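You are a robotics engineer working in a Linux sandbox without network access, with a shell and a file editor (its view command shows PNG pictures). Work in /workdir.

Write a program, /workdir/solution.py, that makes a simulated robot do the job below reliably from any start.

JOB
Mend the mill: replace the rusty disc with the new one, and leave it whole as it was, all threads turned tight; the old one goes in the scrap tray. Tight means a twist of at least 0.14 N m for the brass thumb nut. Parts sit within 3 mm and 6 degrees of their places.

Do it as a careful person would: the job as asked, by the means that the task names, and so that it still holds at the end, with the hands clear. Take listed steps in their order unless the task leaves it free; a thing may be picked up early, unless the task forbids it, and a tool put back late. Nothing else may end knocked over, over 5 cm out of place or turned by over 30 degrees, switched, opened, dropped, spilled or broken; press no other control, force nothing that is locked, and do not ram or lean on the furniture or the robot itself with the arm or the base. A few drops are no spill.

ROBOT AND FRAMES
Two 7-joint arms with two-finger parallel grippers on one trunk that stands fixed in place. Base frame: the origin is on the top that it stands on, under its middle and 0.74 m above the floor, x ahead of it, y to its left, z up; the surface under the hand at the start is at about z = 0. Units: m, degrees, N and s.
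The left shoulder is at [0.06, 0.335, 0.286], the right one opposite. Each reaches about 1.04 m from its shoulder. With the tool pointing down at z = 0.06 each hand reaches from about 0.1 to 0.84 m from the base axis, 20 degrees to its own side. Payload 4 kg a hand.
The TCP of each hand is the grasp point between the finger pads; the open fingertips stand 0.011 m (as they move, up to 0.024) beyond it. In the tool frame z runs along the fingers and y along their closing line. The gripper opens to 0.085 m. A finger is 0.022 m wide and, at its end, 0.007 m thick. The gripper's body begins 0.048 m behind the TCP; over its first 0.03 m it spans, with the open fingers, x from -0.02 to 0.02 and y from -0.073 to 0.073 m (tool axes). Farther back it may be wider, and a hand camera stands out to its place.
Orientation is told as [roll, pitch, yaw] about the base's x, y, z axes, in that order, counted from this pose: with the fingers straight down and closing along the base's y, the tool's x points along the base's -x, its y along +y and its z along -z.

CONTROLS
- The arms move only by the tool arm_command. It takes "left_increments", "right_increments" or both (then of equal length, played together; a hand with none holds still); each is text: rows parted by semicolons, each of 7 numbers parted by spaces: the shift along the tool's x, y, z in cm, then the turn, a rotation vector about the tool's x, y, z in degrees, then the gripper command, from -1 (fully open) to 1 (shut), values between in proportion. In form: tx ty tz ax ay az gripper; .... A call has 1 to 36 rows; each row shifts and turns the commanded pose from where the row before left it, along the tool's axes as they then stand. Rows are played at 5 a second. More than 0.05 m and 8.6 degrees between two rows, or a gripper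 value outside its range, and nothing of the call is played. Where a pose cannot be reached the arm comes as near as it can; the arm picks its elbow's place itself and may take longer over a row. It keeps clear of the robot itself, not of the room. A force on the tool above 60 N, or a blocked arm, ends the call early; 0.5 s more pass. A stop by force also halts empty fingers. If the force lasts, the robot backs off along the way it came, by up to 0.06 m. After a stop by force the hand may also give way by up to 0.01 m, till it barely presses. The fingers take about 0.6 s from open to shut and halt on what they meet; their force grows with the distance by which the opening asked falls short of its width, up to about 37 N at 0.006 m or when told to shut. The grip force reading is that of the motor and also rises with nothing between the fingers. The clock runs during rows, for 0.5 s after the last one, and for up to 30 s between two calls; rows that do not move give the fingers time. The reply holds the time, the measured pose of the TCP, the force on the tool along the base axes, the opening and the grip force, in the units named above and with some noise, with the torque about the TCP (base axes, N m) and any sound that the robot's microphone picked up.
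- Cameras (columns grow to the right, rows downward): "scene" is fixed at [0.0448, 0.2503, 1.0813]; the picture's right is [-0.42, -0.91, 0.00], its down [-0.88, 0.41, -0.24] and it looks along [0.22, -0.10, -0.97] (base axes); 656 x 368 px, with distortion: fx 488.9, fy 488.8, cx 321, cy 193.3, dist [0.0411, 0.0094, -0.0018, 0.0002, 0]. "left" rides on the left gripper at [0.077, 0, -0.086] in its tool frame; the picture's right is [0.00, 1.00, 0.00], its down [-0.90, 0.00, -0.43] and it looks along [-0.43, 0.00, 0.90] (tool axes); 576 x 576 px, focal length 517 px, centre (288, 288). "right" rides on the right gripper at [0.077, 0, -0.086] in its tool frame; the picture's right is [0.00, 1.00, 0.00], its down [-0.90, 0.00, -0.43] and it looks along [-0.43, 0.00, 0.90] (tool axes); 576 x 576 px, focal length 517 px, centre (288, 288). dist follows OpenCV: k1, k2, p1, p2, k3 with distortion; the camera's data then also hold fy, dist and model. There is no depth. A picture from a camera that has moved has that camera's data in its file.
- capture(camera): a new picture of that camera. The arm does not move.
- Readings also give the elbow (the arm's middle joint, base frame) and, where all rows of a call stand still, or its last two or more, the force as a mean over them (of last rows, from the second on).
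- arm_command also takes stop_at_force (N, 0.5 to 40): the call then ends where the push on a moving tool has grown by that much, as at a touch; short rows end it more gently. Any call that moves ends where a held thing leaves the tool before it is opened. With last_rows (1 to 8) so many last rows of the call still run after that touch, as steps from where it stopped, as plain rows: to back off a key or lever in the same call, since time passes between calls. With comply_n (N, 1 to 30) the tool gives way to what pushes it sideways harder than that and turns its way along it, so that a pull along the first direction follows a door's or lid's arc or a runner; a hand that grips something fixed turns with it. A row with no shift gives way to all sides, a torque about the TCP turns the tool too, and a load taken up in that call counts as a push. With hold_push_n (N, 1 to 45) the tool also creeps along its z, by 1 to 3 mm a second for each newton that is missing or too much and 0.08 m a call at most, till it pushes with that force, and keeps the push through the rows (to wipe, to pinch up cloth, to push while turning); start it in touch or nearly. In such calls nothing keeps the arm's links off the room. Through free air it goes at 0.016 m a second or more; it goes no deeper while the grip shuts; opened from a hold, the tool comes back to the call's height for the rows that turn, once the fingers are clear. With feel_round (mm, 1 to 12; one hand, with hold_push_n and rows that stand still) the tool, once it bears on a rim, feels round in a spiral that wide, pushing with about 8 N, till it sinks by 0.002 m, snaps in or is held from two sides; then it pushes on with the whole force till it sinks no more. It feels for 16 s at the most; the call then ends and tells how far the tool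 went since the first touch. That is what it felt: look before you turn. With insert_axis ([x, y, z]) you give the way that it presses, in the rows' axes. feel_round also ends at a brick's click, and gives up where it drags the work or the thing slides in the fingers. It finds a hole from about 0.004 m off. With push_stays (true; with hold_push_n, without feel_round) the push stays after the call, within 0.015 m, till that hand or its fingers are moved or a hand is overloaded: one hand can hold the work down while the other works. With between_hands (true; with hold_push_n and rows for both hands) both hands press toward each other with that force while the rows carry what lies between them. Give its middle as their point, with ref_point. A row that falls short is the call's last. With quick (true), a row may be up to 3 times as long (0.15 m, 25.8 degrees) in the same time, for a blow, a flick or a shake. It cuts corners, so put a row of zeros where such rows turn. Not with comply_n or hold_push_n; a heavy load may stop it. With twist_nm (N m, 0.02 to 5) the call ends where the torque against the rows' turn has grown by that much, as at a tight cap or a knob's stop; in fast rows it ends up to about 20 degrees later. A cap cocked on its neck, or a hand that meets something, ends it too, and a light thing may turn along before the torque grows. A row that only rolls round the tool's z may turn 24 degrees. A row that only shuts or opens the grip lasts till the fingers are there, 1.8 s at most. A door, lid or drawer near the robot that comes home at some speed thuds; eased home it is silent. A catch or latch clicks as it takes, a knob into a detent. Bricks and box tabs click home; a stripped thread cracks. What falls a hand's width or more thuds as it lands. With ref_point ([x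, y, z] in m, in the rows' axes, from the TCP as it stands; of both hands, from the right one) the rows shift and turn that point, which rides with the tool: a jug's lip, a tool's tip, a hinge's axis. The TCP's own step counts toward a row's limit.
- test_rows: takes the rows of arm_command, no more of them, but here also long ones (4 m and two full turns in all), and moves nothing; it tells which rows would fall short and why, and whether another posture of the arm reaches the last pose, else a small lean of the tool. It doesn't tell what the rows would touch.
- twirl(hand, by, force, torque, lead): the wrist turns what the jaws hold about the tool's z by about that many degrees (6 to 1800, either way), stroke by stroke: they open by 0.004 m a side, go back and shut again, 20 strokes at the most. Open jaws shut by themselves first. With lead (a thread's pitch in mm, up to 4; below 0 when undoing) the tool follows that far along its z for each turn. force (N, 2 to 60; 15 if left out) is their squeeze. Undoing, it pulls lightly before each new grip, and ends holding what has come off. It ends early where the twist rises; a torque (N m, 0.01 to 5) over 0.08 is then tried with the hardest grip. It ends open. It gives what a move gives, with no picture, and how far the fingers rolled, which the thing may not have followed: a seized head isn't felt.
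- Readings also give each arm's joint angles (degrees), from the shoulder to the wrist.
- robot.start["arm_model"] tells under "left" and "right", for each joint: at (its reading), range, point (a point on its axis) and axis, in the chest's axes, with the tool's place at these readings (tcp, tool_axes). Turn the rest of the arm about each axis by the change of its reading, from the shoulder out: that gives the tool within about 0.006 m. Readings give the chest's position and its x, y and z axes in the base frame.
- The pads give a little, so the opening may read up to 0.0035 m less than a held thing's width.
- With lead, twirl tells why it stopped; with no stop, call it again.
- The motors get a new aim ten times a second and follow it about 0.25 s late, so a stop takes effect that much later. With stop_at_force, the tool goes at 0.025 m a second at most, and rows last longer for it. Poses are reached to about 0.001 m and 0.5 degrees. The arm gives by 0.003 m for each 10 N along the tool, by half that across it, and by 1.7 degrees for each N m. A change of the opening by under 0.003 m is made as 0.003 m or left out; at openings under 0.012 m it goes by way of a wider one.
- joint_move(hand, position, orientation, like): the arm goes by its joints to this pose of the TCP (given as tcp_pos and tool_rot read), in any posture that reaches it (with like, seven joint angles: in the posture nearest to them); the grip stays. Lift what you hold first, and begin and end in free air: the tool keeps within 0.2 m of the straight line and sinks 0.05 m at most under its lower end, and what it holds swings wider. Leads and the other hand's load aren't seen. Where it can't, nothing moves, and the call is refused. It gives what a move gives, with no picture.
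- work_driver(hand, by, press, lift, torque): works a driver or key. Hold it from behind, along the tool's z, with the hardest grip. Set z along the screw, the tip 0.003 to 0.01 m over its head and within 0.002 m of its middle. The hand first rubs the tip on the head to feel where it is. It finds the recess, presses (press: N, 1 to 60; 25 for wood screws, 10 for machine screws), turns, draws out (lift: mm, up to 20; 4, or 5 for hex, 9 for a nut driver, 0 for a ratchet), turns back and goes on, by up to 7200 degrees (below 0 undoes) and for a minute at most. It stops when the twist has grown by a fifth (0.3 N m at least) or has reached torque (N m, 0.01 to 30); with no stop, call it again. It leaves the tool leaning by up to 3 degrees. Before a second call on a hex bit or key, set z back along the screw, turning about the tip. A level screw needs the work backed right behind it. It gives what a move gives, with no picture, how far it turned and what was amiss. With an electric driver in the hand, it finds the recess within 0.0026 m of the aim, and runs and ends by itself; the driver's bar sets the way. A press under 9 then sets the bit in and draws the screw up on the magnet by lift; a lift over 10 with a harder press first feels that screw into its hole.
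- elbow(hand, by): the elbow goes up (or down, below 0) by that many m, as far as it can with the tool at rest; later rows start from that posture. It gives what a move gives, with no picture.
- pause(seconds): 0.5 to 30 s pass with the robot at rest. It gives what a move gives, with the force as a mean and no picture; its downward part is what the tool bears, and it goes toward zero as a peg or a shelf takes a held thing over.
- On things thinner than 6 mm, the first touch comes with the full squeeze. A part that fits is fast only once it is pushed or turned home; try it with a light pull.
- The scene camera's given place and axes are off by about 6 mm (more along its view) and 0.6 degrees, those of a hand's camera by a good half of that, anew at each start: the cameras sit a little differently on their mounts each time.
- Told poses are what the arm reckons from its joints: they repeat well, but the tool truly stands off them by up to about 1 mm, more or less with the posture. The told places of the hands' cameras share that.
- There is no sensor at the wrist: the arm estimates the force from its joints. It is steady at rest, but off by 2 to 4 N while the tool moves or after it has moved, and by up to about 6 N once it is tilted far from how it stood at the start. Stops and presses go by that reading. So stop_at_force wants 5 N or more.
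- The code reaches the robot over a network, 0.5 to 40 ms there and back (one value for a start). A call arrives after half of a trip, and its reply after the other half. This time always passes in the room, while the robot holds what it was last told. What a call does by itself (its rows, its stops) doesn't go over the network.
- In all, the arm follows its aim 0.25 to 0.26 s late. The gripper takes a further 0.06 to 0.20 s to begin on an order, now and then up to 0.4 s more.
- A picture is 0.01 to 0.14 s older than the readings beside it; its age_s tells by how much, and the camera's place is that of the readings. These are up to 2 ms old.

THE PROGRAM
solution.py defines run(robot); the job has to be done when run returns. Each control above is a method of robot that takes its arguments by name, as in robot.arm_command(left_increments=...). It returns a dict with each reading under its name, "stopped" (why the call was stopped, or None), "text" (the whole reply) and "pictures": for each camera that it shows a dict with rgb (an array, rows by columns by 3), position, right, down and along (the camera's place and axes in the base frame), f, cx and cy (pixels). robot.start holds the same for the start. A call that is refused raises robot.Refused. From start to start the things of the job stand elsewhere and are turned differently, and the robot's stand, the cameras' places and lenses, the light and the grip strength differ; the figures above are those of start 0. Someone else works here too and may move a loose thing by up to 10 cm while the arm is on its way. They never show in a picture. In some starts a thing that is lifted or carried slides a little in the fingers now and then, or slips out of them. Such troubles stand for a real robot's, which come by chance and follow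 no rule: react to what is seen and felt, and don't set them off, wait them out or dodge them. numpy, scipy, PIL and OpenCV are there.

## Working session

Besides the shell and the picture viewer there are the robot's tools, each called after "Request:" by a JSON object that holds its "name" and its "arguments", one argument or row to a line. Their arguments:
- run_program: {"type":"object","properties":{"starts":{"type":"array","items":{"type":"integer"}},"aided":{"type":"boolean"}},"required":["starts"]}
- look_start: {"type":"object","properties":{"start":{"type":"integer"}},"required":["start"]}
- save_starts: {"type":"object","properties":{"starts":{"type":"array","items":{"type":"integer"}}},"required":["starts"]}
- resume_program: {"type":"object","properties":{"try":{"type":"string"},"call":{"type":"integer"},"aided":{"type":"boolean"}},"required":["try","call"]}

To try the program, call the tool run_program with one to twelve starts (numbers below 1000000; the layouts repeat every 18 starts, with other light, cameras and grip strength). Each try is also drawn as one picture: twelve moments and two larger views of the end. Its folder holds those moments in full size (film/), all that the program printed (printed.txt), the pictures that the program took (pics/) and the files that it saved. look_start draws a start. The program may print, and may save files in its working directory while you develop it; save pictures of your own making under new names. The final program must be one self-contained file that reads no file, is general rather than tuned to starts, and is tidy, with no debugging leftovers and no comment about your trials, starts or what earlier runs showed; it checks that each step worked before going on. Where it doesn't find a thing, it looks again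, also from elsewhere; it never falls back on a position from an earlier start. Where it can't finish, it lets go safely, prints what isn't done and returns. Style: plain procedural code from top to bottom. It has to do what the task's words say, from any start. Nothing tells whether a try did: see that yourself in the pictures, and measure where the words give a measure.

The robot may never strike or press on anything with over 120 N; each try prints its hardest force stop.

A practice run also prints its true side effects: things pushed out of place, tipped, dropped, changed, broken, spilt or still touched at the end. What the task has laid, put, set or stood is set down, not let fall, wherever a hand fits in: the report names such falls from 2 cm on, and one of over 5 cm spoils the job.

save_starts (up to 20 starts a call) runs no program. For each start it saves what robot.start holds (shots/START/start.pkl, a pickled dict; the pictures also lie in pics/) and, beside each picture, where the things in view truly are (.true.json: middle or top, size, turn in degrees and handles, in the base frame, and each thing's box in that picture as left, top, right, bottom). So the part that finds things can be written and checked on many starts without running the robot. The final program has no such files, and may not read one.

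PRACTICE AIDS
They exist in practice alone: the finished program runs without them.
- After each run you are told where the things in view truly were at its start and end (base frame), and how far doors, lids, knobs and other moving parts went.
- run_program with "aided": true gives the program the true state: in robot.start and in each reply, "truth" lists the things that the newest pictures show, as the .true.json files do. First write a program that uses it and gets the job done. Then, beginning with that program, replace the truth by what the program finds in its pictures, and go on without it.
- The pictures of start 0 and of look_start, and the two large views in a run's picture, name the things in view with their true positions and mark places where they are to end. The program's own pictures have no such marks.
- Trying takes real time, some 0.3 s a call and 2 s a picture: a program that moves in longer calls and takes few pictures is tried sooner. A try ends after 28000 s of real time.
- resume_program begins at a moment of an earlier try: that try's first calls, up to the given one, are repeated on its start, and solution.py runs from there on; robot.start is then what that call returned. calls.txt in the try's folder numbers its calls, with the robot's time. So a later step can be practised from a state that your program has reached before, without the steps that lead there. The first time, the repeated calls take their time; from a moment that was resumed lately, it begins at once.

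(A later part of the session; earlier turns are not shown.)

View /tmp/m.png

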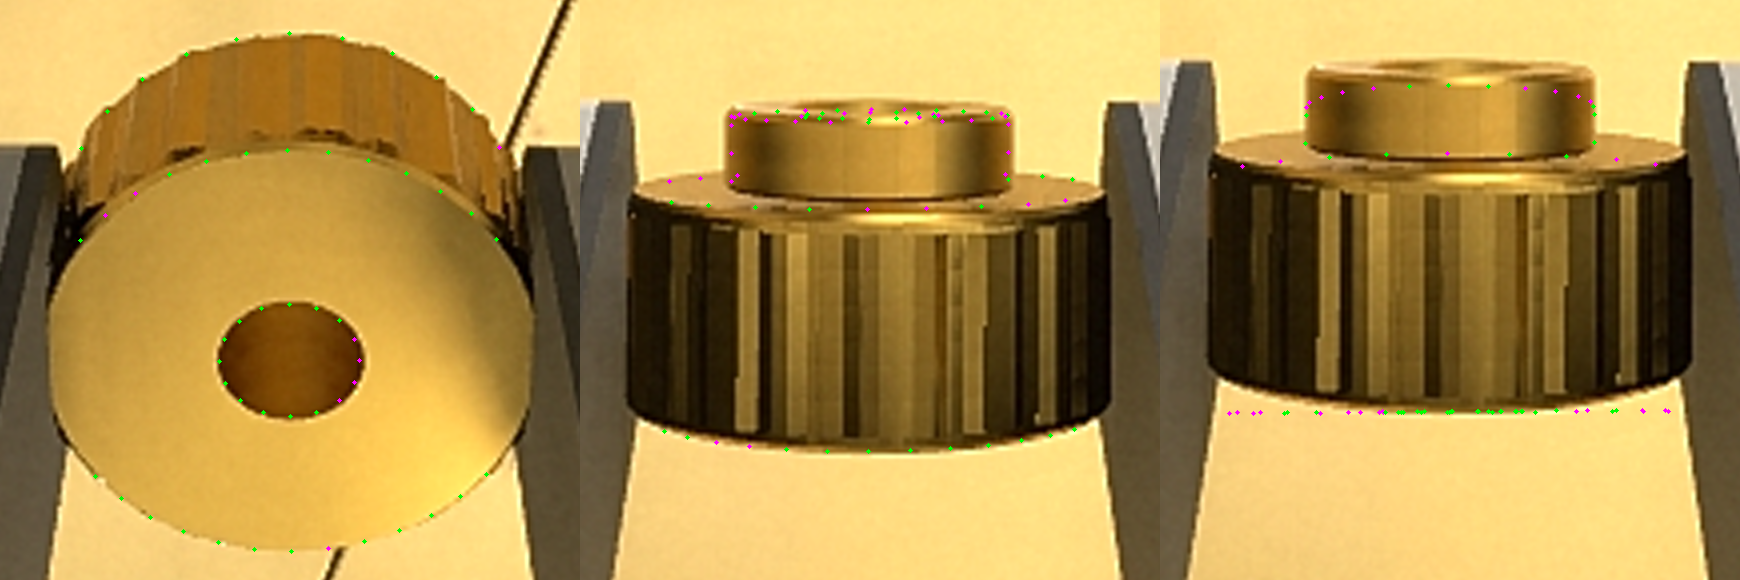

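```bash
cd /workdir; ls; ls w; wc -l w/s1.py w/s2.py w/s3.py; cat w/build.sh; cat w/s1.py
```

```text
pics
runs
shots
solution.py
start0
w
a.png
b.png
b1.py
b2.py
b3.py
b4.py
b5.py
b6.py
bd.sh
build.sh
bundle.py
c.png
cases.pkl
cases.py
col.py
dbg.py
drop.py
e1.py
e10.py
e11.py
e2.py
e3.py
e4.py
e5.py
e6.py
e7.py
e8.py
e9.py
epi.py
j1.py
j2.py
j3.py
j4.py
j5.py
lay.py
lib0.py
lib1.py
m1.py
mont.py
o.png
off.py
p1.py
p2.py
p3.py
p4.py
p5.py
p6.py
p7.py
p8.py
pic.py
s1.bak8
s1.py
s2.bak7
s2.bak8
s2.py
s3.bak7
s3.bak8
s3.py
sheet.py
sheet0.png
sheet1.png
sheet2.png
show.py
sol_019.py
t1.py
t10.py
t2.py
t3.py
t4.py
t5.py
t6.py
t7.py
t8.py
t9.py
v1
vis.py
wide.pkl
  444 w/s1.py
  393 w/s2.py
  599 w/s3.py
 1436 total
#!/bin/bash
# build.sh [extra files...] : solution.py = program + extras
cd /workdir; cat w/s1.py w/s2.py w/s3.py "$@" > solution.py; python3 -c "import ast;ast.parse(open('solution.py').read())" && python3 -c "exec(open('solution.py').read())" && wc -l solution.py
"""Mend the food mill: swap its rusty disc for the new one and screw it together again.

Poses are 4 x 4 matrices in the base frame. A part's own frame has its origin at the
foot of its bore and z up the bore; the crank's x points to its knob.
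"""
import cv2
import numpy as np
from scipy.spatial import cKDTree
from scipy.spatial.transform import Rotation

MM = 0.001
_, LEFT, UP = np.eye(3)
RANDOM = np.random.default_rng(0)
TABLE_GRID = np.dstack(np.meshgrid(np.arange(-0.1, 1.1, 0.01), np.arange(-0.7, 0.8, 0.01), [0.0]))

# What is known so far: the robot, its last reply and where the things are.
STATE = {}


class Trouble(Exception):
    """A step did not work out, but can be tried again."""


class Stuck(Exception):
    """The job cannot be finished."""


class Buried(Stuck):
    """The nut has fallen into the bowl, and the fingers cannot get it out."""


# ---------------------------------------------------------------- poses

def pose_of(position=(0, 0, 0), turn=(0, 0, 0)):
    """Pose (or stack of poses) from a position and a rotation vector in degrees."""
    position, turn = np.broadcast_arrays(np.asarray(position, float), np.asarray(turn, float))
    pose = np.zeros(position.shape[:-1] + (4, 4))
    pose[..., :3, :3] = Rotation.from_rotvec(turn.reshape(-1, 3), degrees=True).as_matrix().reshape(
        pose[..., :3, :3].shape)
    pose[..., :3, 3] = position
    pose[..., 3, 3] = 1
    return pose


def standing(place, z=0.0, yaw=0.0):
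    return pose_of([place[0], place[1], z], [0, 0, yaw])


def nudged(pose, shift=(0, 0, 0), turn=(0, 0, 0)):
    """The pose shifted along, and turned about, the base axes through its own origin."""
    change = pose_of(shift, turn)
    result = change @ pose
    result[..., :3, 3] = pose[..., :3, 3] + change[..., :3, 3]
    return result


def outward(pose, points):
    return points @ np.swapaxes(pose[..., :3, :3], -1, -2) + pose[..., None, :3, 3]


def inward(pose, points):
    return (points - pose[..., None, :3, 3]) @ pose[..., :3, :3]


def heading(vector):
    return np.degrees(np.arctan2(vector[..., 1], vector[..., 0]))


def towards(angle):
    return np.array([np.cos(np.radians(angle)), np.sin(np.radians(angle)), 0.0])


def wrapped(angle, middle=0.0):
    return middle + (angle - middle + 180) % 360 - 180


def tilt_of(pose):
    return np.degrees(np.arccos(np.clip(pose[..., 2, 2], -1, 1)))


def apart(a, b):
    """Level distance between two poses."""
    return np.linalg.norm(a[:2, 3] - b[:2, 3])


# ---------------------------------------------------------------- shapes, in mm
# An edge point is a row: place, direction, radius. With a radius it stands for the side
# of a round rod, wherever the camera sees that side.

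def ring(z, radius, count, x=0.0):
    a = np.linspace(0, 2 * np.pi, count, endpoint=False)
    return np.column_stack([x + radius * np.cos(a), radius * np.sin(a), z + 0 * a,
                            -np.sin(a), np.cos(a), 0 * a, 0 * a])


def path(corners, count, radius=0.0):
    corners = np.array(corners, float)
    return np.array([[*(a + t * (b - a)), *((b - a) / np.linalg.norm(b - a)), r]
                     for a, b in zip(corners, corners[1:])
                     for t in np.linspace(0.12, 0.88, count) for r in sorted({-radius, radius})])


def oblong(z, x, y, count):
    return path([(x, y, z), (-x, y, z), (-x, -y, z), (x, -y, z), (x, y, z)], count)


def upright_rod(low, high, radius, count, x=0.0):
    return path([(x, 0, low), (x, 0, high)], count, radius)


def shape(grain, edges, colours, solids=(), bulk=()):
    """grain: the coarsest useful resolution. solids: upright cylinders (x, low, high, radius)."""
    skin = [ring(z, r, int(r) + 8, x) for x, low, high, r in solids
            for z in np.linspace(low, high, int(high - low) // 6 + 2)]
    return {'grain': grain * MM,
            'edges': np.vstack(edges) * [MM, MM, MM, 1, 1, 1, MM],
            'colours': {name: np.vstack(rows)[:, :3] * MM for name, rows in colours.items()},
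            'solids': np.array(solids).reshape(-1, 4) * MM,
            'skin': np.vstack([*skin, *bulk, *edges])[:, :3] * MM}


def disc_shape(colour):
    return shape(6, [ring(2.7, 52.5, 60), ring(0, 52.5, 16), ring(50, 7.55, 20), ring(50, 4.65, 16),
                     ring(0, 4.65, 8), upright_rod(5, 48, 8.8, 5)],
                 {colour: [ring(2, 47, 12), ring(2, 26, 6), upright_rod(10, 50, 0, 3)]},
                 [(0, 0, 2.7, 52.5), (0, 2.7, 50, 8.8)], [ring(2.7, r, r) for r in (20, 31, 42)])


BLADE = np.array([[*(49.46 * towards(a)[:2]), z]
                  for a, z in zip(np.linspace(100, 260, 7), np.linspace(4.1, 22.4, 7))])
ARM = [(13, 0, 29.3), (43, 0, 29.3), (62.3, 0, 52)]
HANDLE = [(-106, 0, 97), (-176, 0, 97)]
SHAPES = {
    'mill': shape(6, [ring(105.1, 91.2, 80), ring(104.1, 84, 80)], {'steel': [ring(104.6, 87, 24)]},
                  bulk=[ring(z, r, 70) for z, r in ((53, 55), (63, 62), (73, 68), (83, 74), (93, 79))]
                  + [ring(z, 3, 4) for z in range(58, 119, 5)] + [ring(97, 12, 8, -170)]
                  + [path(HANDLE, 8) + [0, y, 8, 0, 0, 0, 0] for y in (-9, 9)]
                  + [ring(z, 100, 40) for z in (5, 25)]),
    'handle': shape(4, [path([(-x, 0, 97), (-x - 12, 0, 97)], 4, r)
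                        for x, r in ((93, 3.6), (117, 10.6), (129, 11), (141, 11.3), (153, 11.7))],
                    {'brown': [path(HANDLE, 6)]}),
    'nut': shape(2.5, [ring(18, 14.9, 40), ring(18, 4.2, 16), ring(4.6, 14.9, 28), ring(0, 8.8, 24),
                       ring(0, 4.4, 16), upright_rod(4.6, 18, 15, 3), upright_rod(0, 4.6, 8.8, 3)],
                 {'brass': [ring(17, 11, 8), ring(5, 11, 8)]}, [(0, 4.6, 18, 14.9), (0, 0, 4.6, 8.8)]),
    'crank': shape(5, [path(BLADE, 8), *[path([c * [0.35, 0.35, 1], c], 8) for c in BLADE[::6]],
                       ring(52, 12.7, 28), ring(52, 4.9, 18), ring(1, 12.7, 12), ring(1, 10, 12),
                       upright_rod(22, 50, 13, 6), path(ARM, 9, 3), ring(86.2, 8, 14, 62.3),
                       ring(77, 12, 14, 62.3), upright_rod(65, 77, 11.8, 5, 62.3)],
                   {'red': [ring(66, 7, 4, 62.3), ring(79, 7, 4, 62.3)],
                    'steel': [BLADE * [0.8, 0.8, 1], np.array([[0, 0, 25], [0, 0, 45]])]},
                   [(0, 1, 52, 12.7), (62.3, 66, 77, 12), (62.3, 56, 86.2, 8)],
                   [path(BLADE * [k, k, 1], 3) for k in (0.5, 0.75)]),
    'old disc': disc_shape('rust'),
    'new disc': disc_shape('steel'),
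    'rest': shape(5, [oblong(10.2, 55, 50, 14), ring(60, 7, 16), upright_rod(15, 58, 8, 4)],
                  {'wood': [oblong(10, 46, 41, 4)]}, [(0, 10, 60, 7)], [oblong(10, 30, 28, 6)]),
    'tray': shape(7, [oblong(21, 80, 80, 14)], {'blue': [oblong(10, 70, 70, 5)]},
                  bulk=[oblong(22, 76, 76, 20), oblong(4, 25, 25, 3)]),
}

# Colours as ranges of log(red / green) and log(blue / green), counted from the table's.
COLOURS = {'brass': ((-0.3, -3.0), (0.3, -0.15)), 'red': ((0.5, 0.1), (3.0, 0.7)),
           'rust': ((0.15, -0.15), (0.55, 0.4)), 'steel': ((-0.3, 0.25), (-0.05, 0.62)),
           'wood': ((0.025, 0.05), (0.12, 0.17)), 'blue': ((-0.8, 0.72), (-0.33, 1.3)),
           'brown': ((0.03, 0.08), (0.35, 0.42))}


def fingertip(opening):
    """How far the fingertips stand beyond the TCP."""
    return np.interp(opening, [0.04, 0.06, 0.085], [0.0237, 0.0205, 0.011])


def hand_boxes(opening):
    """The hand as boxes (low corner, high corner) in the tool frame: pads, fingers, body, camera."""
    y, z = opening / 2, fingertip(opening)
    finger = np.array([[(-0.011, y, z - 0.04), (0.011, y + 0.008, z)],
                       [(-0.014, y + 0.004, z - 0.06), (0.014, y + 0.02, z - 0.019)],
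                       [(-0.02, y, -0.078), (0.02, min(y + 0.04, 0.073), z - 0.045)]])
    boxes = [np.sort(box * [1, side, 1], axis=0) for box in finger for side in (1, -1)]
    return np.array(boxes + [[(-0.04, -0.055, -0.3), (0.04, 0.055, -0.078)],
                             [(0.04, -0.025, -0.13), (0.105, 0.025, -0.07)]])


def box_corners(boxes):
    return np.stack([boxes[:, [i, j, k], [0, 1, 2]] for i in (0, 1) for j in (0, 1) for k in (0, 1)], 1)


# ---------------------------------------------------------------- pictures

def make_view(camera, picture):
    """A picture made ready for measuring: undistorted, with its colours and the fingers masked."""
    rgb, f = np.ascontiguousarray(picture['rgb']), picture['f']
    lens = np.array([[f, 0, picture['cx']], [0, f, picture['cy']], [0, 0, 1.0]])
    if picture.get('dist') is not None:
        true_lens = lens.copy()
        true_lens[1, 1] = picture.get('fy', f)
        rgb = cv2.undistort(rgb, true_lens, np.array(picture['dist'], float), None, lens)
    told = pose_of(picture['position'])
    told[:3, :3] = Rotation.from_matrix(
        np.column_stack([picture['right'], picture['down'], picture['along']])).as_matrix()
    view = {'camera': camera, 'told': told, 'f': f, 'middle': lens[:2, 2] - 0.5, 'maps': {},
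            'image': cv2.GaussianBlur(rgb.astype(np.float32), (0, 0), 0.7),
            'free': np.pad(np.ones(np.subtract(rgb.shape[:2], 6), np.float32), 3)}

    logs = np.log(cv2.GaussianBlur(view['image'], (0, 0), 0.8) + 4)
    tint = logs[..., [0, 2]] - logs[..., [1]]
    table = cv2.inRange(tint, (0.0, -0.6), (0.3, -0.3)) > 0
    if table.mean() > 0.2 or (table.any() and camera not in STATE['table tint']):
        STATE['table tint'][camera] = np.median(tint[table], axis=0)
    view['tint'] = (tint - STATE['table tint'].get(camera, (0.15, -0.44))).astype(np.float32)
    # Brass in a glare looks pale, as its red and green are clipped.
    green, blue = view['image'][..., 1], view['image'][..., 2]
    view['tint'][(green > 235) & (blue < green - 12)] = (0, -1)

    if camera != 'scene':
        for corners in box_corners(hand_boxes(opening_of(camera))[:6]):
            blank_out(view, outward(tool_pose(camera), corners))
    return view


def blank_out(view, points):
    """Marks the part of the picture that a body with these points covers as unusable."""
    hull = cv2.convexHull(np.int32(project(view, points)))
    cv2.fillConvexPoly(view['free'], hull, 0)
    cv2.polylines(view['free'], [hull], True, 0, 5)


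def camera_pose(view):
    return view['told'] @ STATE['mount'][view['camera']]


def project(view, points):
    seen = inward(camera_pose(view), points)
    return seen[..., :2] / np.maximum(seen[..., 2:], 0.01) * view['f'] + view['middle']


def sample(image, pixels):
    """Values of an image at an array (rows, columns, 2) of pixels."""
    return cv2.remap(image, pixels.astype(np.float32), None, cv2.INTER_LINEAR)


def hidden(points, eye, solids):
    """Which points lie behind one of the solids; points and eye are in the solids' frame."""
    sight = eye - points
    rise = np.where(abs(sight[..., 2]) < 1e-9, 1e-9, sight[..., 2])
    run = (sight[..., :2] ** 2).sum(-1) + 1e-12
    covered = np.zeros(points.shape[:-1], bool)
    for x, low, high, radius in solids:
        a, b = (low + 0.4 * MM - points[..., 2]) / rise, (high - 0.4 * MM - points[..., 2]) / rise
        first, last = np.maximum(np.minimum(a, b), 0), np.minimum(np.maximum(a, b), 1)
        offset = points[..., :2] - [x, 0]
        nearest = np.clip(-(offset * sight[..., :2]).sum(-1) / run, first, last)
        miss = ((offset + nearest[..., None] * sight[..., :2]) ** 2).sum(-1)
        covered |= (first < last) & (miss < (radius - 0.4 * MM) ** 2)
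    return covered


def outline(view, name, poses):
    """A thing's edge points at each pose: places, pixels, normals, and which of them show."""
    edges = SHAPES[name]['edges']
    eye = inward(poses, camera_pose(view)[None, :3, 3])
    along, radius = edges[:, 3:6], edges[:, 6:]
    out = eye - edges[:, :3]
    out -= (out * along).sum(-1, keepdims=True) * along
    distance = np.linalg.norm(out, axis=-1, keepdims=True) + 1e-9
    near = np.minimum(abs(radius) / distance, 1)
    local = edges[:, :3] + (radius * np.sqrt(1 - near ** 2) * np.cross(along, out)
                            + abs(radius) * near * out) / distance
    points = outward(poses, local)
    pixels = project(view, points)
    step = project(view, outward(poses, local + 0.1 * MM * along)) - pixels
    normals = step[..., ::-1] * [1, -1] / (np.linalg.norm(step, axis=-1, keepdims=True) + 1e-9)
    facing = (near[..., 0] < 0.7) & ~hidden(local, eye, SHAPES[name]['solids'])
    return points, pixels, normals, facing & (sample(view['free'], pixels) > 0.9), facing


def coarse_maps(view, name, shrink):
    """A smaller picture's edge directions (as doubled angles) and its masks of a thing's colours."""
    if (name, shrink) not in view['maps']:
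        def small(image):
            return cv2.resize(image, None, fx=1 / shrink, fy=1 / shrink, interpolation=cv2.INTER_AREA)
        masks = {colour: small(view['free'] * (cv2.inRange(view['tint'], *COLOURS[colour]) > 0))
                 for colour in SHAPES[name]['colours']}
        layers = np.dstack([small(view['image']), *(40 * mask for mask in masks.values())])
        dx, dy = (cv2.Sobel(layers, -1, *order) / 8 for order in ((1, 0), (0, 1)))
        size = np.sqrt((dx ** 2 + dy ** 2).sum(-1, keepdims=True)) + 1e-6
        angles = np.dstack([(dx ** 2 - dy ** 2).sum(-1), (2 * dx * dy).sum(-1)]) / (size * (size + 4))
        view['maps'][name, shrink] = cv2.GaussianBlur(angles, (0, 0), 0.6), masks
    return view['maps'][name, shrink]


def colour_match(view, name, poses, shrink=1):
    """How much of a thing, at each pose, shows its own colours; what is not in view counts a third."""
    shares = []
    for colour, mask in coarse_maps(view, name, shrink)[1].items():
        pixels = project(view, outward(poses, SHAPES[name]['colours'][colour]))
        unseen = 1 - sample(view['free'], pixels)
        shares.append((sample(mask, (pixels + 0.5) / shrink - 0.5) + unseen / 3).mean(-1))
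    return np.mean(shares, axis=0)


def likeness(views, name, poses, grain):
    """How well each pose explains the views, judged at a resolution of `grain` metres."""
    total = np.zeros(len(poses))
    for view in views:
        distance = np.median(np.linalg.norm(poses[:, :3, 3] - camera_pose(view)[:3, 3], axis=1))
        shrink = 2 ** int(np.clip(np.round(np.log2(0.7 * grain * view['f'] / distance)), 0, 4))
        for start in range(0, len(poses), 1000):
            some = poses[start:start + 1000]
            _, pixels, n, shown, facing = outline(view, name, some)
            angles = sample(coarse_maps(view, name, shrink)[0], (pixels + 0.5) / shrink - 0.5)
            agree = angles[..., 0] * (n[..., 0] ** 2 - n[..., 1] ** 2) + 2 * angles[..., 1] * n.prod(-1)
            total[start:start + 1000] += ((agree * shown).sum(1) / facing.sum(1).clip(20)
                                          + 0.5 * colour_match(view, name, some, shrink))
    return total / len(views)


def edge_offsets(view, pixels, normals, reach):
    """For each point the way along its normal to the best edge within reach, and whether there is one."""
    steps = np.arange(-reach - 1, reach + 1.1, 0.5)
    line = pixels[:, None] + steps[:, None] * normals[:, None]
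    aside = normals[:, None, ::-1] * [1, -1]
    strips = [sample(view['image'], line + k * aside) for k in (-1, 0, 1)]
    profile = np.mean(strips, axis=0)
    across = np.linalg.norm(profile[:, 2:] - profile[:, :-2], axis=2)
    lengthwise = np.linalg.norm(strips[2] - strips[0], axis=2)[:, 2:-2] / 2
    before, here, after = across[:, :-2], across[:, 1:-1], across[:, 2:]
    peaks = (here >= before) & (here > after) & (here > 2.5) & (here > 2 * lengthwise)
    merit = peaks * np.minimum(here, 20) * np.exp(-(steps[2:-2] / reach) ** 2)
    best = np.arange(len(pixels)), merit.argmax(1)
    fine = (before - after)[best] / np.minimum((before - 2 * here + after)[best], -1e-6) / 4
    return steps[2:-2][best[1]] + fine.clip(-0.25, 0.25), merit[best] > 0


def edge_equations(view, name, pose, reach):
    """Weighted equations that move a thing's edge points onto the edges seen, and how many fit."""
    points, pixels, normals, shown, _ = (a[0] for a in outline(view, name, pose[None]))
    offsets, found = edge_offsets(view, pixels, normals, reach)
    use = shown & found
    pull = np.column_stack([((project(view, points + 1e-5 * axis) - pixels) * normals).sum(1) / 1e-5
                            for axis in np.eye(3)])
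    weight = use / np.sqrt(1 + (4 * offsets / reach) ** 2) / max(1.5, reach)
    return points, pull * weight[:, None], offsets * weight, (use & (abs(offsets) < 0.9)).sum(), shown.sum()


def by_pose(points, pull, origin):
    """The equations' coefficients for a shift (m) and a turn (degrees) about the origin."""
    return np.hstack([pull, np.radians(np.cross(points - origin, pull))])


def refine(views, name, pose, slack, reaches=(6, 4, 3, 2, 1.5)):
    """Fits a pose to the edges. slack: how far each of its six freedoms may be off (m, degrees).

    Returns the pose and the share of the thing's visible edge points that lie on edges.
    """
    slack, moved = np.array(slack, float), np.zeros(6)
    for reach in (*reaches, reaches[-1]):
        parts = [edge_equations(view, name, pose, reach) for view in views]
        rows = np.vstack([by_pose(p[0], p[1], pose[:3, 3]) for p in parts]) * slack
        step = np.linalg.solve(rows.T @ rows + np.eye(6), rows.T @ np.hstack([p[2] for p in parts]) - moved)
        moved += step
        pose = nudged(pose, *np.split(step * slack, 2))
    return pose, sum(p[3] for p in parts) / max(sum(p[4] for p in parts), 30)


def best_of(fits):
    return max(fits, key=lambda fit: fit[1])


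ROUGH_ROUNDS = [(1.6, 200), (1.6, 150), (1.3, 100), (1, 70)]
FINE_ROUNDS = [(1, 50), (1, 40), (0.7, 30), (0.7, 20), (0.5, 15), (0.35, 10), (0.25, 6)]


def grow(views, name, poses, slack):
    """The best fit that can be grown from the given trial poses, and its quality (0 to 1)."""
    grain = SHAPES[name]['grain']
    swing = np.degrees(1 / np.linalg.norm(SHAPES[name]['skin'], axis=1).max())
    tumbled = bool(min(slack[3:]) > 5)
    # Each column of poses is a family that climbs by itself; the less promising ones drop out.
    poses = poses[None]
    for size, keep in ROUGH_ROUNDS * tumbled + FINE_ROUNDS:
        scores = likeness(views, name, poses.reshape(-1, 4, 4), size * grain).reshape(poses.shape[:2])
        families = np.argsort(-scores.max(0))[:keep]
        best = poses[scores.argmax(0)[families], families]
        spread = np.minimum(size * grain * np.repeat([0.5, 0.7 * swing], 3), slack)
        jitter = RANDOM.normal(size=(24, len(best), 6)) * spread
        jitter[0] = 0
        poses = nudged(best, jitter[..., :3], jitter[..., 3:])
        if tumbled:
            poses[-4:] = best @ pose_of(turn=RANDOM.normal(0, 15, (4, len(best), 1)) * UP)
    pose, quality = best_of(refine(views, name, pose, slack) for pose in best)
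    for jitter in RANDOM.normal(size=(20 if slack[4] else 0, 6)) * np.minimum(3 * spread, slack):
        hop = refine(views, name, nudged(pose, jitter[:3], jitter[3:]), slack)
        pose, quality = best_of([(pose, quality), hop])
    return pose, quality


def search(views, name, poses, slack):
    """Grows a fit from those trial poses at which the thing shows its colours."""
    def match(poses):
        return np.mean([colour_match(view, name, poses) for view in views], axis=0)

    matches = np.concatenate([match(some) for some in np.array_split(poses, len(poses) // 20000 + 1)])
    order = np.argsort(-matches)[:30000]
    poses = poses[order[matches[order] > 0.36]]
    if not len(poses):
        return None, 0.0
    pose, quality = grow(views, name, poses, slack)
    return pose, quality * (match(pose[None])[0] > 0.36)


def calibrate(views, trials):
    """Finds how a hand's camera truly sits from views of the mill's rim at different wrist rolls.

    trials are trial poses of the mill. Tells whether the views agree in the end.
    """
    camera = views[0]['camera']
    seen = [search([view], 'mill', trials, [0.005, 0.005, 0.005, 0, 0, 0])[0] for view in views]
    if any(pose is None for pose in seen):
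        return False
    rows = np.vstack([np.hstack([np.eye(3, 2), -view['told'][:3, :3]]) for view in views])
    first = np.linalg.lstsq(rows, np.hstack([pose[:3, 3] for pose in seen]), rcond=None)[0]
    mill, STATE['mount'][camera] = standing(first), pose_of(first[2:])

    slack = np.array([0.01, 0.01, 0.004, 0.004, 0.005, 0.4, 0.4, 0.4])
    moved = np.zeros(8)
    for reach in (7, 5, 3, 2, 2, 1.5, 1.5):
        rows, wanted, good, shown = [], [], 0, 0
        for view in views:
            points, pull, offsets, fitting, count = edge_equations(view, 'mill', mill, reach)
            own = camera_pose(view)
            rows.append(np.hstack([pull[:, :2], -by_pose(inward(own, points), pull @ own[:3, :3], 0)]))
            wanted.append(offsets)
            good, shown = good + fitting, shown + count
        rows = np.vstack(rows) * slack
        step = np.linalg.solve(rows.T @ rows + np.eye(8), rows.T @ np.hstack(wanted) - moved)
        moved += step
        step *= slack
        mill = nudged(mill, [*step[:2], 0])
        STATE['mount'][camera] = STATE['mount'][camera] @ pose_of(step[2:5], step[5:])
    agreed = good > 0.65 * max(shown, 100)
    if not agreed:
        STATE['mount'][camera] = np.eye(4)
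    return agreed
```

```bash
cd /workdir; cat w/s2.py
```

```text
# ---------------------------------------------------------------- arms

DOWN = pose_of(turn=(0, 180, 0))
SIDE = {'left': 1, 'right': -1}
OPEN, WIDE = 0.042, 0.085
UPPER_ARM, FOREARM, WRIST_TO_TCP = 0.42, 0.314, 0.31

# The round piece by which a part is gripped: its width, the height of the grip point on
# the part's axis, and how far the fingertips reach past that point.
HOLDS = {'nut': (0.030, 0.0113, 0.006), 'crank': (0.0254, 0.042, 0.0107),
         'old disc': (0.0176, 0.04, 0.0137), 'new disc': (0.0176, 0.04, 0.0137)}


def opening_of(hand):
    return STATE['reply'][f'{hand}_grip_width']


def tool_pose(hand):
    turn = Rotation.from_euler('xyz', STATE['reply'][f'{hand}_tool_rot'], degrees=True)
    return pose_of(STATE['reply'][f'{hand}_tcp_pos'], turn.as_rotvec(degrees=True)) @ DOWN


def load_of(hand):
    """The name of the part in this hand, if there is one."""
    return STATE['load']['name'] if STATE['load'].get('hand') == hand else None


def wrist_of(hand, tools):
    """From the shoulder to the wrist."""
    return tools[..., :3, 3] - WRIST_TO_TCP * tools[..., :3, 2] - STATE['shoulder'][hand]


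def posture(hand, tools):
    """The angles that put the tool at these poses with the elbow straight up.

    They are the arm's swing, the bends of shoulder and elbow, and the wrist's twist, bend and roll.
    """
    def corner(a, b, opposite):
        return np.degrees(np.arccos(np.clip((a ** 2 + b ** 2 - opposite ** 2) / (2 * a * b), -1, 1)))

    wrist = wrist_of(hand, tools)
    span, swing = np.linalg.norm(wrist, axis=-1), heading(wrist)
    shoulder = np.degrees(np.arccos(wrist[..., 2] / span)) - corner(UPPER_ARM, span, FOREARM)
    elbow = 180 - corner(UPPER_ARM, FOREARM, span)
    forearm = pose_of(turn=swing[..., None] * UP) @ pose_of(turn=(shoulder + elbow)[..., None] * LEFT)
    rest = np.swapaxes(forearm, -1, -2) @ tools
    return np.array([swing, shoulder, elbow, heading(rest[..., :3, 2]), tilt_of(rest), heading(rest[..., 2, :3])])


def route(hand, start, goal):
    """25 poses that the tool passes when the joints turn evenly from the start to the goal."""
    swing, shoulder, elbow, twist, bend, roll = np.linspace(posture(hand, start), posture(hand, goal), 25).T
    tools = pose_of(STATE['shoulder'][hand])
    for angle, axis, length in ((swing, UP, 0), (shoulder, LEFT, UPPER_ARM), (elbow, LEFT, FOREARM),
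                                (twist, UP, 0), (bend, LEFT, WRIST_TO_TCP), (180 - roll, UP, 0)):
        tools = tools @ pose_of(turn=np.outer(angle, axis)) @ pose_of(length * UP)
    return tools


def pointing_down(hand, position, roll):
    """The upright tool at a position, with the wrist rolled that far from the middle of its range."""
    yaw = heading(position - STATE['shoulder'][hand]) - 180 + roll
    return pose_of(position, yaw * UP) @ DOWN


def way(hand, goals, pace):
    """Poses on straight lines from the hand's aim through the goals, one for each row."""
    poses = [STATE['aim'][hand]]
    for goal in goals:
        shift = (goal - poses[-1])[:3, 3]
        turn = Rotation.from_matrix(goal[:3, :3] @ poses[-1][:3, :3].T).as_rotvec(degrees=True)
        count = int(max(np.linalg.norm(shift) / pace, np.linalg.norm(turn) / 8.4)) + 1
        shares = np.arange(1, count + 1)[:, None] / count
        poses += list(nudged(poses[-1], shares * shift, shares * turn))
    return poses[1:]


def rows_for(hand, poses):
    """The rows that lead through the poses, and the aim that they end at."""
    aim, rows = STATE['aim'][hand], []
    for pose in poses:
        step = np.linalg.inv(aim) @ pose
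        shift = np.round(100 * step[:3, 3], 2)
        turn = np.round(Rotation.from_matrix(step[:3, :3]).as_rotvec(degrees=True), 1)
        aim = aim @ pose_of(shift / 100, turn)
        rows.append(' '.join(f'{v:.3f}' for v in (*shift, *turn, 1 - 2 * STATE['jaws'][hand] / WIDE)))
    return rows, aim


def in_reach(hand, goals):
    """Asks the robot whether the hand can go down to each of the goals in turn."""
    poses = [STATE['aim'][hand]]
    for goal in goals:
        poses += [*route(hand, poses[-1], raised(goal, 0.18))[6::6], goal, raised(goal, 0.18)]
    try:
        reply = STATE['robot'].test_rows(**{f'{hand}_increments': ';'.join(rows_for(hand, poses[1:])[0])})
    except STATE['robot'].Refused:
        return False
    return 'every row is in reach' in reply['text']


def follow(hand, reply, aim):
    """Takes in the reply to a move and tells whether nothing stopped the hand. Notices a lost load."""
    STATE['reply'] = reply
    STATE['aim'][hand] = tool_pose(hand) if reply['stopped'] else aim
    name = load_of(hand)
    if name:
        STATE['at'][name] = tool_pose(hand) @ STATE['load']['held']
        if opening_of(hand) < HOLDS[name][0] - 0.005 or 'left the tool' in (reply['stopped'] or ''):
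            STATE['load'] = {}
            raise Trouble(f'the {name} slipped out of the fingers')
    return not reply['stopped']


def play(hand, poses, **guard):
    """Moves through the poses and tells whether nothing stopped the hand."""
    for first in range(0, len(poses), 36):
        rows, aim = rows_for(hand, poses[first:first + 36])
        if not follow(hand, STATE['robot'].arm_command(**{f'{hand}_increments': ';'.join(rows)}, **guard), aim):
            return False
    return True


def set_jaws(hand, opening):
    if opening != STATE['jaws'][hand]:
        STATE['jaws'][hand] = opening
        play(hand, [STATE['aim'][hand]])


def move(hand, goal, pace=0.03, **guard):
    """Moves straight to the goal and comes to rest there; tells whether nothing stopped the hand."""
    return play(hand, [*way(hand, [goal], pace), goal], **guard)


def check_arrival(hand, goal, unhindered):
    """How far the tool is off the goal, provided that it got there at all."""
    miss = (tool_pose(hand) - goal)[:3, 3]
    askew = Rotation.from_matrix(tool_pose(hand)[:3, :3].T @ goal[:3, :3]).magnitude()
    if not unhindered or np.linalg.norm(miss) > 0.012 or np.degrees(askew) > 6:
        STATE['aim'][hand] = tool_pose(hand)
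        STATE['missed'][hand].append(goal)
        raise Trouble(f'the {hand} hand was held up on its way')
    return miss


def arrive(hand, goal, pace=0.03, within=0.003, **guard):
    """Moves straight to the goal and makes sure that the tool is there."""
    miss = check_arrival(hand, goal, move(hand, goal, pace, **guard))
    for _ in range(3):
        if np.linalg.norm(miss) > within:
            STATE['aim'][hand] = nudged(STATE['aim'][hand], 0.7 * miss)
            miss = check_arrival(hand, goal, move(hand, goal))


def swing_to(hand, goal):
    """Goes to the goal by the joints, which keeps the elbow up and so clear of walls and the other arm."""
    side = SIDE[hand]
    joints = np.insert(posture(hand, goal), 2, 0) * [-side, 1, side, 1, side, 1, -side]
    turn = Rotation.from_matrix((goal @ DOWN)[:3, :3]).as_euler('xyz', degrees=True)
    try:
        reply = STATE['robot'].joint_move(hand=hand, position=goal[:3, 3].tolist(), orientation=turn.tolist(),
                                          like=joints.tolist())
    except STATE['robot'].Refused:
        arrive(hand, goal)
    else:
        check_arrival(hand, goal, follow(hand, reply, goal))


def creep(hand, goal, within=0.003):
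    """Goes to the goal slowly enough to stop at a touch."""
    arrive(hand, goal, 0.005, within, stop_at_force=10)


def raised(pose, level):
    return nudged(pose, UP * max(0.0, level - pose[2, 3]))


def backed_off(tools, distance):
    return tools @ pose_of([0, 0, -distance])


def bare_table():
    """Which cells of the table's grid have been seen bare."""
    return cv2.medianBlur(np.uint8(STATE['bare']), 5)


def obstacles(without=None):
    """Points on all known things, and on mounds that stand for whatever else is not bare table."""
    skins = {name: outward(pose, SHAPES[name]['skin']) for name, pose in STATE['at'].items()}
    depth = 0.01 * cv2.distanceTransform(1 - bare_table(), cv2.DIST_L2, 5) - 0.01
    mounds = (TABLE_GRID + np.minimum(1.8 * depth, 0.28)[..., None] * UP)[::2, ::2].reshape(-1, 3)
    mounds = mounds[mounds[:, 2] > 0.01]
    for skin in skins.values():
        mounds = mounds[cKDTree(skin[:, :2]).query(mounds[:, :2], distance_upper_bound=0.04)[0] > 0.04]
    return np.vstack([mounds, *(skin for name, skin in skins.items() if name != without)])


def safe_level(hand, poses):
    """The height of the TCP at which the hand and its load pass over everything along these poses."""
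    def cells(points):
        return tuple(np.moveaxis(np.int32(100 * points[..., :2] + 150).clip(0, 299), -1, 0))

    name = load_of(hand)
    body = box_corners(hand_boxes(opening_of(hand))).reshape(-1, 3) + [0, 0, 0.018]
    if name:
        body = np.vstack([body, outward(STATE['load']['held'], SHAPES[name]['skin'])])
    swept, points, skyline = outward(poses, body), obstacles(without=name), np.full((300, 300), 0.05)
    np.maximum.at(skyline, cells(points), points[:, 2])
    skyline = cv2.dilate(skyline, cv2.getStructuringElement(cv2.MORPH_ELLIPSE, (11, 11)))
    return (skyline[cells(swept)] - swept[..., 2] + poses[:, 2:3, 3]).max() + 0.012


def climb(hand, level):
    """Takes the hand straight up to a height, giving up as much of its lean as the wrist needs."""
    top = raised(STATE['aim'][hand], level)
    axis = towards(heading(top[:3, 2]) + 90)
    tops = nudged(top, turn=np.outer(np.linspace(0, 180 - tilt_of(top), 10), axis))
    creep(hand, tops[(strain(hand, tops) < NO_GO).argmax()])


def cross_over(hand, goal):
    """Takes the hand to, or over, the goal, passing above everything on the way."""
    poses = route(hand, STATE['aim'][hand], goal)
    level = safe_level(hand, poses)
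    if STATE['aim'][hand][2, 3] < level - 0.002:
        climb(hand, level)
    poses[-1] = raised(goal, level)
    poses[:, 2, 3] = np.linspace(STATE['aim'][hand][2, 3], poses[-1, 2, 3], len(poses))
    # In short legs the joints keep the tool near that level.
    lean, length = np.linalg.norm((poses[-1] - poses[0])[:3, 2:], axis=0)
    for leg in np.array_split(poses, int(max(length / 0.25, lean / 0.5)) + 1):
        swing_to(hand, leg[-1])


def other(hand):
    return 'left' if hand == 'right' else 'right'


def parking(hand, work):
    """A place to park a hand clear of the work places, and how much room that leaves.

    It lies no farther out than the shoulder or the things on the table: beyond may be a wall.
    """
    shoulder, side = STATE['shoulder'][hand], SIDE[hand]
    limit = max([side * shoulder[1], *(side * STATE['at'][name][1, 3] + 0.1 for name in STATE['sure'])])
    spots = np.array([shoulder * [1, 1, 0] + 0.3 * towards(side * angle) + 0.38 * UP for angle in range(0, 76, 15)])
    spots = spots[side * spots[:, 1] <= limit]
    room = np.minimum(cKDTree(np.reshape(work, (-1, 3))[:, :2]).query(spots[:, :2])[0], 0.28)
    return spots[room.argmax()], room.max()


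def park(hand, work):
    spot = parking(hand, work)[0]
    if np.linalg.norm(spot - STATE['aim'][hand][:3, 3]) > 0.02:
        cross_over(hand, pointing_down(hand, spot, 0))


def make_room(hand, work):
    """Gets the other hand out of this one's way."""
    if STATE['working'] != hand or apart(STATE['aim'][other(hand)], pose_of(work)) < 0.26:
        park(other(hand), work)
    STATE['working'] = hand


def hindrance(hand, work):
    """What speaks against working there with this hand: a change of hands, and the other one in the way."""
    return 0.5 * (hand != STATE['working']) + excess(0.26, parking(other(hand), work)[1], 0.03)


# ---------------------------------------------------------------- choosing how to grip

NO_GO = 1000.0


def excess(value, limit, unit):
    return (np.maximum(value - limit, 0) / unit) ** 2


def strain(hand, tools):
    """How awkward each tool pose is for the arm; NO_GO and more where it is out of reach."""
    _, shoulder, _, twist, bend, roll = posture(hand, tools)
    span, lean = np.linalg.norm(wrist_of(hand, tools), axis=-1), 180 - tilt_of(tools)
    tips = outward(tools, np.array([[0, 0, 0], [0.105, 0, -0.1], [0, 0, -0.2]]))
    posts = np.min([np.linalg.norm((tips - post)[..., :2], axis=-1).min(-1)
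                    for post in (np.zeros(3), *STATE['shoulder'].values())], axis=0)
    # The forearm must not reach across the front of the other shoulder.
    across = np.linalg.norm(wrist_of(other(hand), tools)[..., :2], axis=-1)
    beyond = ((span < 0.248) | (span > 0.728) | (abs(twist) > 100) | (bend > 115) | (abs(roll) > 165)
              | (lean > 66) | (posts < 0.09) | (across < 0.27))
    like_missed = sum(np.linalg.norm((tools - goal) * [1, 1, 1, 3], axis=(-2, -1)) < 0.45
                      for goal in STATE['missed'][hand])
    return (excess(0.3, span, 0.045) + excess(span, 0.66, 0.04) + excess(-5, shoulder, 3.5)
            + excess(abs(twist), 45, 25) + excess(12, bend, 4) + excess(bend, 95, 12)
            + excess(abs(roll), 110, 30) + abs(roll) / 400 + excess(0.17, posts, 0.03) + excess(lean, 0, 30)
            + excess(0.35, across, 0.04) + 3 * like_missed + NO_GO * beyond)


def crowding(tools, points):
    """How near the open hand comes to the points and the table on its way in; NO_GO where it touches."""
    boxes = hand_boxes(OPEN)
    boxes[-2:] += np.array([[-0.005], [0.005]])
    gaps = outward(tools, box_corners(boxes).reshape(-1, 3))[..., 2].min(1)
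    points = points[cKDTree(tools[:, :3, 3]).query(points)[0] < 0.2]
    for first in range(0, len(tools) if len(points) else 0, 200):
        some = slice(first, first + 200)
        x, y, z = np.moveaxis(inward(tools[some], points).astype(np.float32), -1, 0)
        for low, high in boxes.astype(np.float32):
            gap = np.max([low[0] - x, x - high[0], low[1] - y, y - high[1], z - high[2]], axis=0)
            gaps[some] = np.minimum(gaps[some], gap.min(1))
    return excess(0.005, gaps, 0.0015) + NO_GO * (gaps < 0.001)


def grips_of(name):
    """Tool poses in a part's frame that hold it by its round piece, and how unsure each one is."""
    _, height, bite = HOLDS[name]
    spins = np.arange(-180, 180, 15) if name == 'crank' else [0]
    leans, lows, asides = np.arange(-105, 106, 7.5), [0, 0.016], [0, -0.004, 0.004]
    if name == 'nut':
        leans, lows, asides = np.arange(-180, 180, 7.5), [0], asides + [-0.008, 0.008]
    spin, lean, low, aside, short = (a.ravel() for a in np.meshgrid(spins, leans, lows, asides, [0, 0.003]))
    shift = np.column_stack([aside, 0 * aside, bite - short - fingertip(OPEN)])
    grips = (pose_of(np.outer(height - low, UP), np.outer(spin, UP)) @ pose_of(turn=np.outer(lean, LEFT))
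             @ DOWN @ pose_of(shift))
    return grips, (abs(spin) / 60 + np.minimum(abs(lean) / 12, 2.5) + low / 0.001 + (aside / 0.004) ** 4
                   + short / 0.002)


def twins(name, pose):
    """The poses in which a part looks the same as in this one."""
    return pose @ pose_of(turn=np.outer([0] if name == 'crank' else np.arange(0, 360, 15), UP))


def places(name, base):
    """The poses in which a part can be set down on a base or on the table, and how unwelcome each is."""
    if base != 'table':
        yaws = [STATE['crank yaw']] if (name, base) == ('crank', 'mill') else np.arange(0, 360, 15)
        return STATE['at'][base] @ pose_of(SEATS[name][base] * UP, np.outer(yaws, UP)), np.zeros(len(yaws))
    skin, spots = SHAPES[name]['skin'], TABLE_GRID[::4, ::4].reshape(-1, 3)
    room = np.minimum(0.01 * cv2.distanceTransform(bare_table(), cv2.DIST_L2, 5)[::4, ::4].ravel(),
                      cKDTree(obstacles(without=name)[:, :2]).query(spots[:, :2])[0])
    room -= np.linalg.norm(skin[:, :2], axis=1).max()
    dislike = (np.linalg.norm((spots - STATE['at'][name][:3, 3])[:, :2], axis=1) / 0.15
               + excess(0.09, room, 0.02) + NO_GO * (room < 0.025))
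    # A part that has landed upside down is righted in stages, with a new grip after each.
    tilts = [0, 90, -90, 180] if name == 'nut' else [0, 30, -30, 45, -45]
    spot, yaw, tilt = (a.ravel() for a in np.meshgrid(np.argsort(dislike)[:16], np.arange(0, 360, 30), tilts))
    poses = pose_of(spots[spot], np.outer(yaw, UP)) @ pose_of(turn=np.outer(tilt, LEFT))
    poses[:, 2, 3] -= outward(poses, skin)[..., 2].min(1)
    return poses, dislike[spot] + abs(tilt) / 2


def easiest(hand, poses, dislike, grips, points):
    """For each grip the pose of the part that suits the hand best, and what that costs."""
    tools = poses[None] @ grips[:, None]
    costs = strain(hand, tools) + dislike + NO_GO * (strain(hand, backed_off(tools, 0.08)) >= NO_GO)
    order = np.argsort(costs, axis=1)[:, :48]
    rows = np.arange(len(grips))[:, None]
    tools, costs = tools[rows, order], costs[rows, order]
    if (costs < NO_GO).any():
        costs[costs < NO_GO] += crowding(tools[costs < NO_GO], points)
    return poses[order[rows[:, 0], costs.argmin(1)]], costs.min(1)


def refuge(name, base):
    """Where a part can be put down to be gripped anew on its way to the base."""
    if name == 'crank' and tilt_of(STATE['at'][name]) < 100:
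        return 'rest' if base == 'mill' else 'mill'
    return 'table'


def plan_move(name, base):
    """Chooses a hand and a grip that get the part to the base, or else to a stop on the way there."""
    stops = {refuge(name, base): 20.0, base: 0.0}
    plans = []
    for hand in SIDE:
        grips, doubts = grips_of(name)
        starts, costs = easiest(hand, twins(name, STATE['at'][name]), 0.0, grips, obstacles())
        able = costs < NO_GO
        starts, grips, costs = starts[able], grips[able], (costs + doubts)[able]
        for stop, detour in stops.items() if able.any() else ():
            ends, more = easiest(hand, *places(name, stop), grips, obstacles(without=name))
            total = costs + more + detour
            plans += [(total[i] + hindrance(hand, [starts[i, :3, 3], ends[i, :3, 3]]),
                       hand, stop, starts[i], ends[i], grips[i]) for i in np.argsort(total)[:12]]
    for total, hand, stop, start, end, grip in sorted(plans, key=lambda plan: plan[0]):
        if total < NO_GO:
            make_room(hand, start[:3, 3])
            if in_reach(hand, [start @ grip, end @ grip]):
                STATE['at'][name] = start
                return hand, grip, stop
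    raise Trouble(f'the fingers cannot get at the {name}')
```

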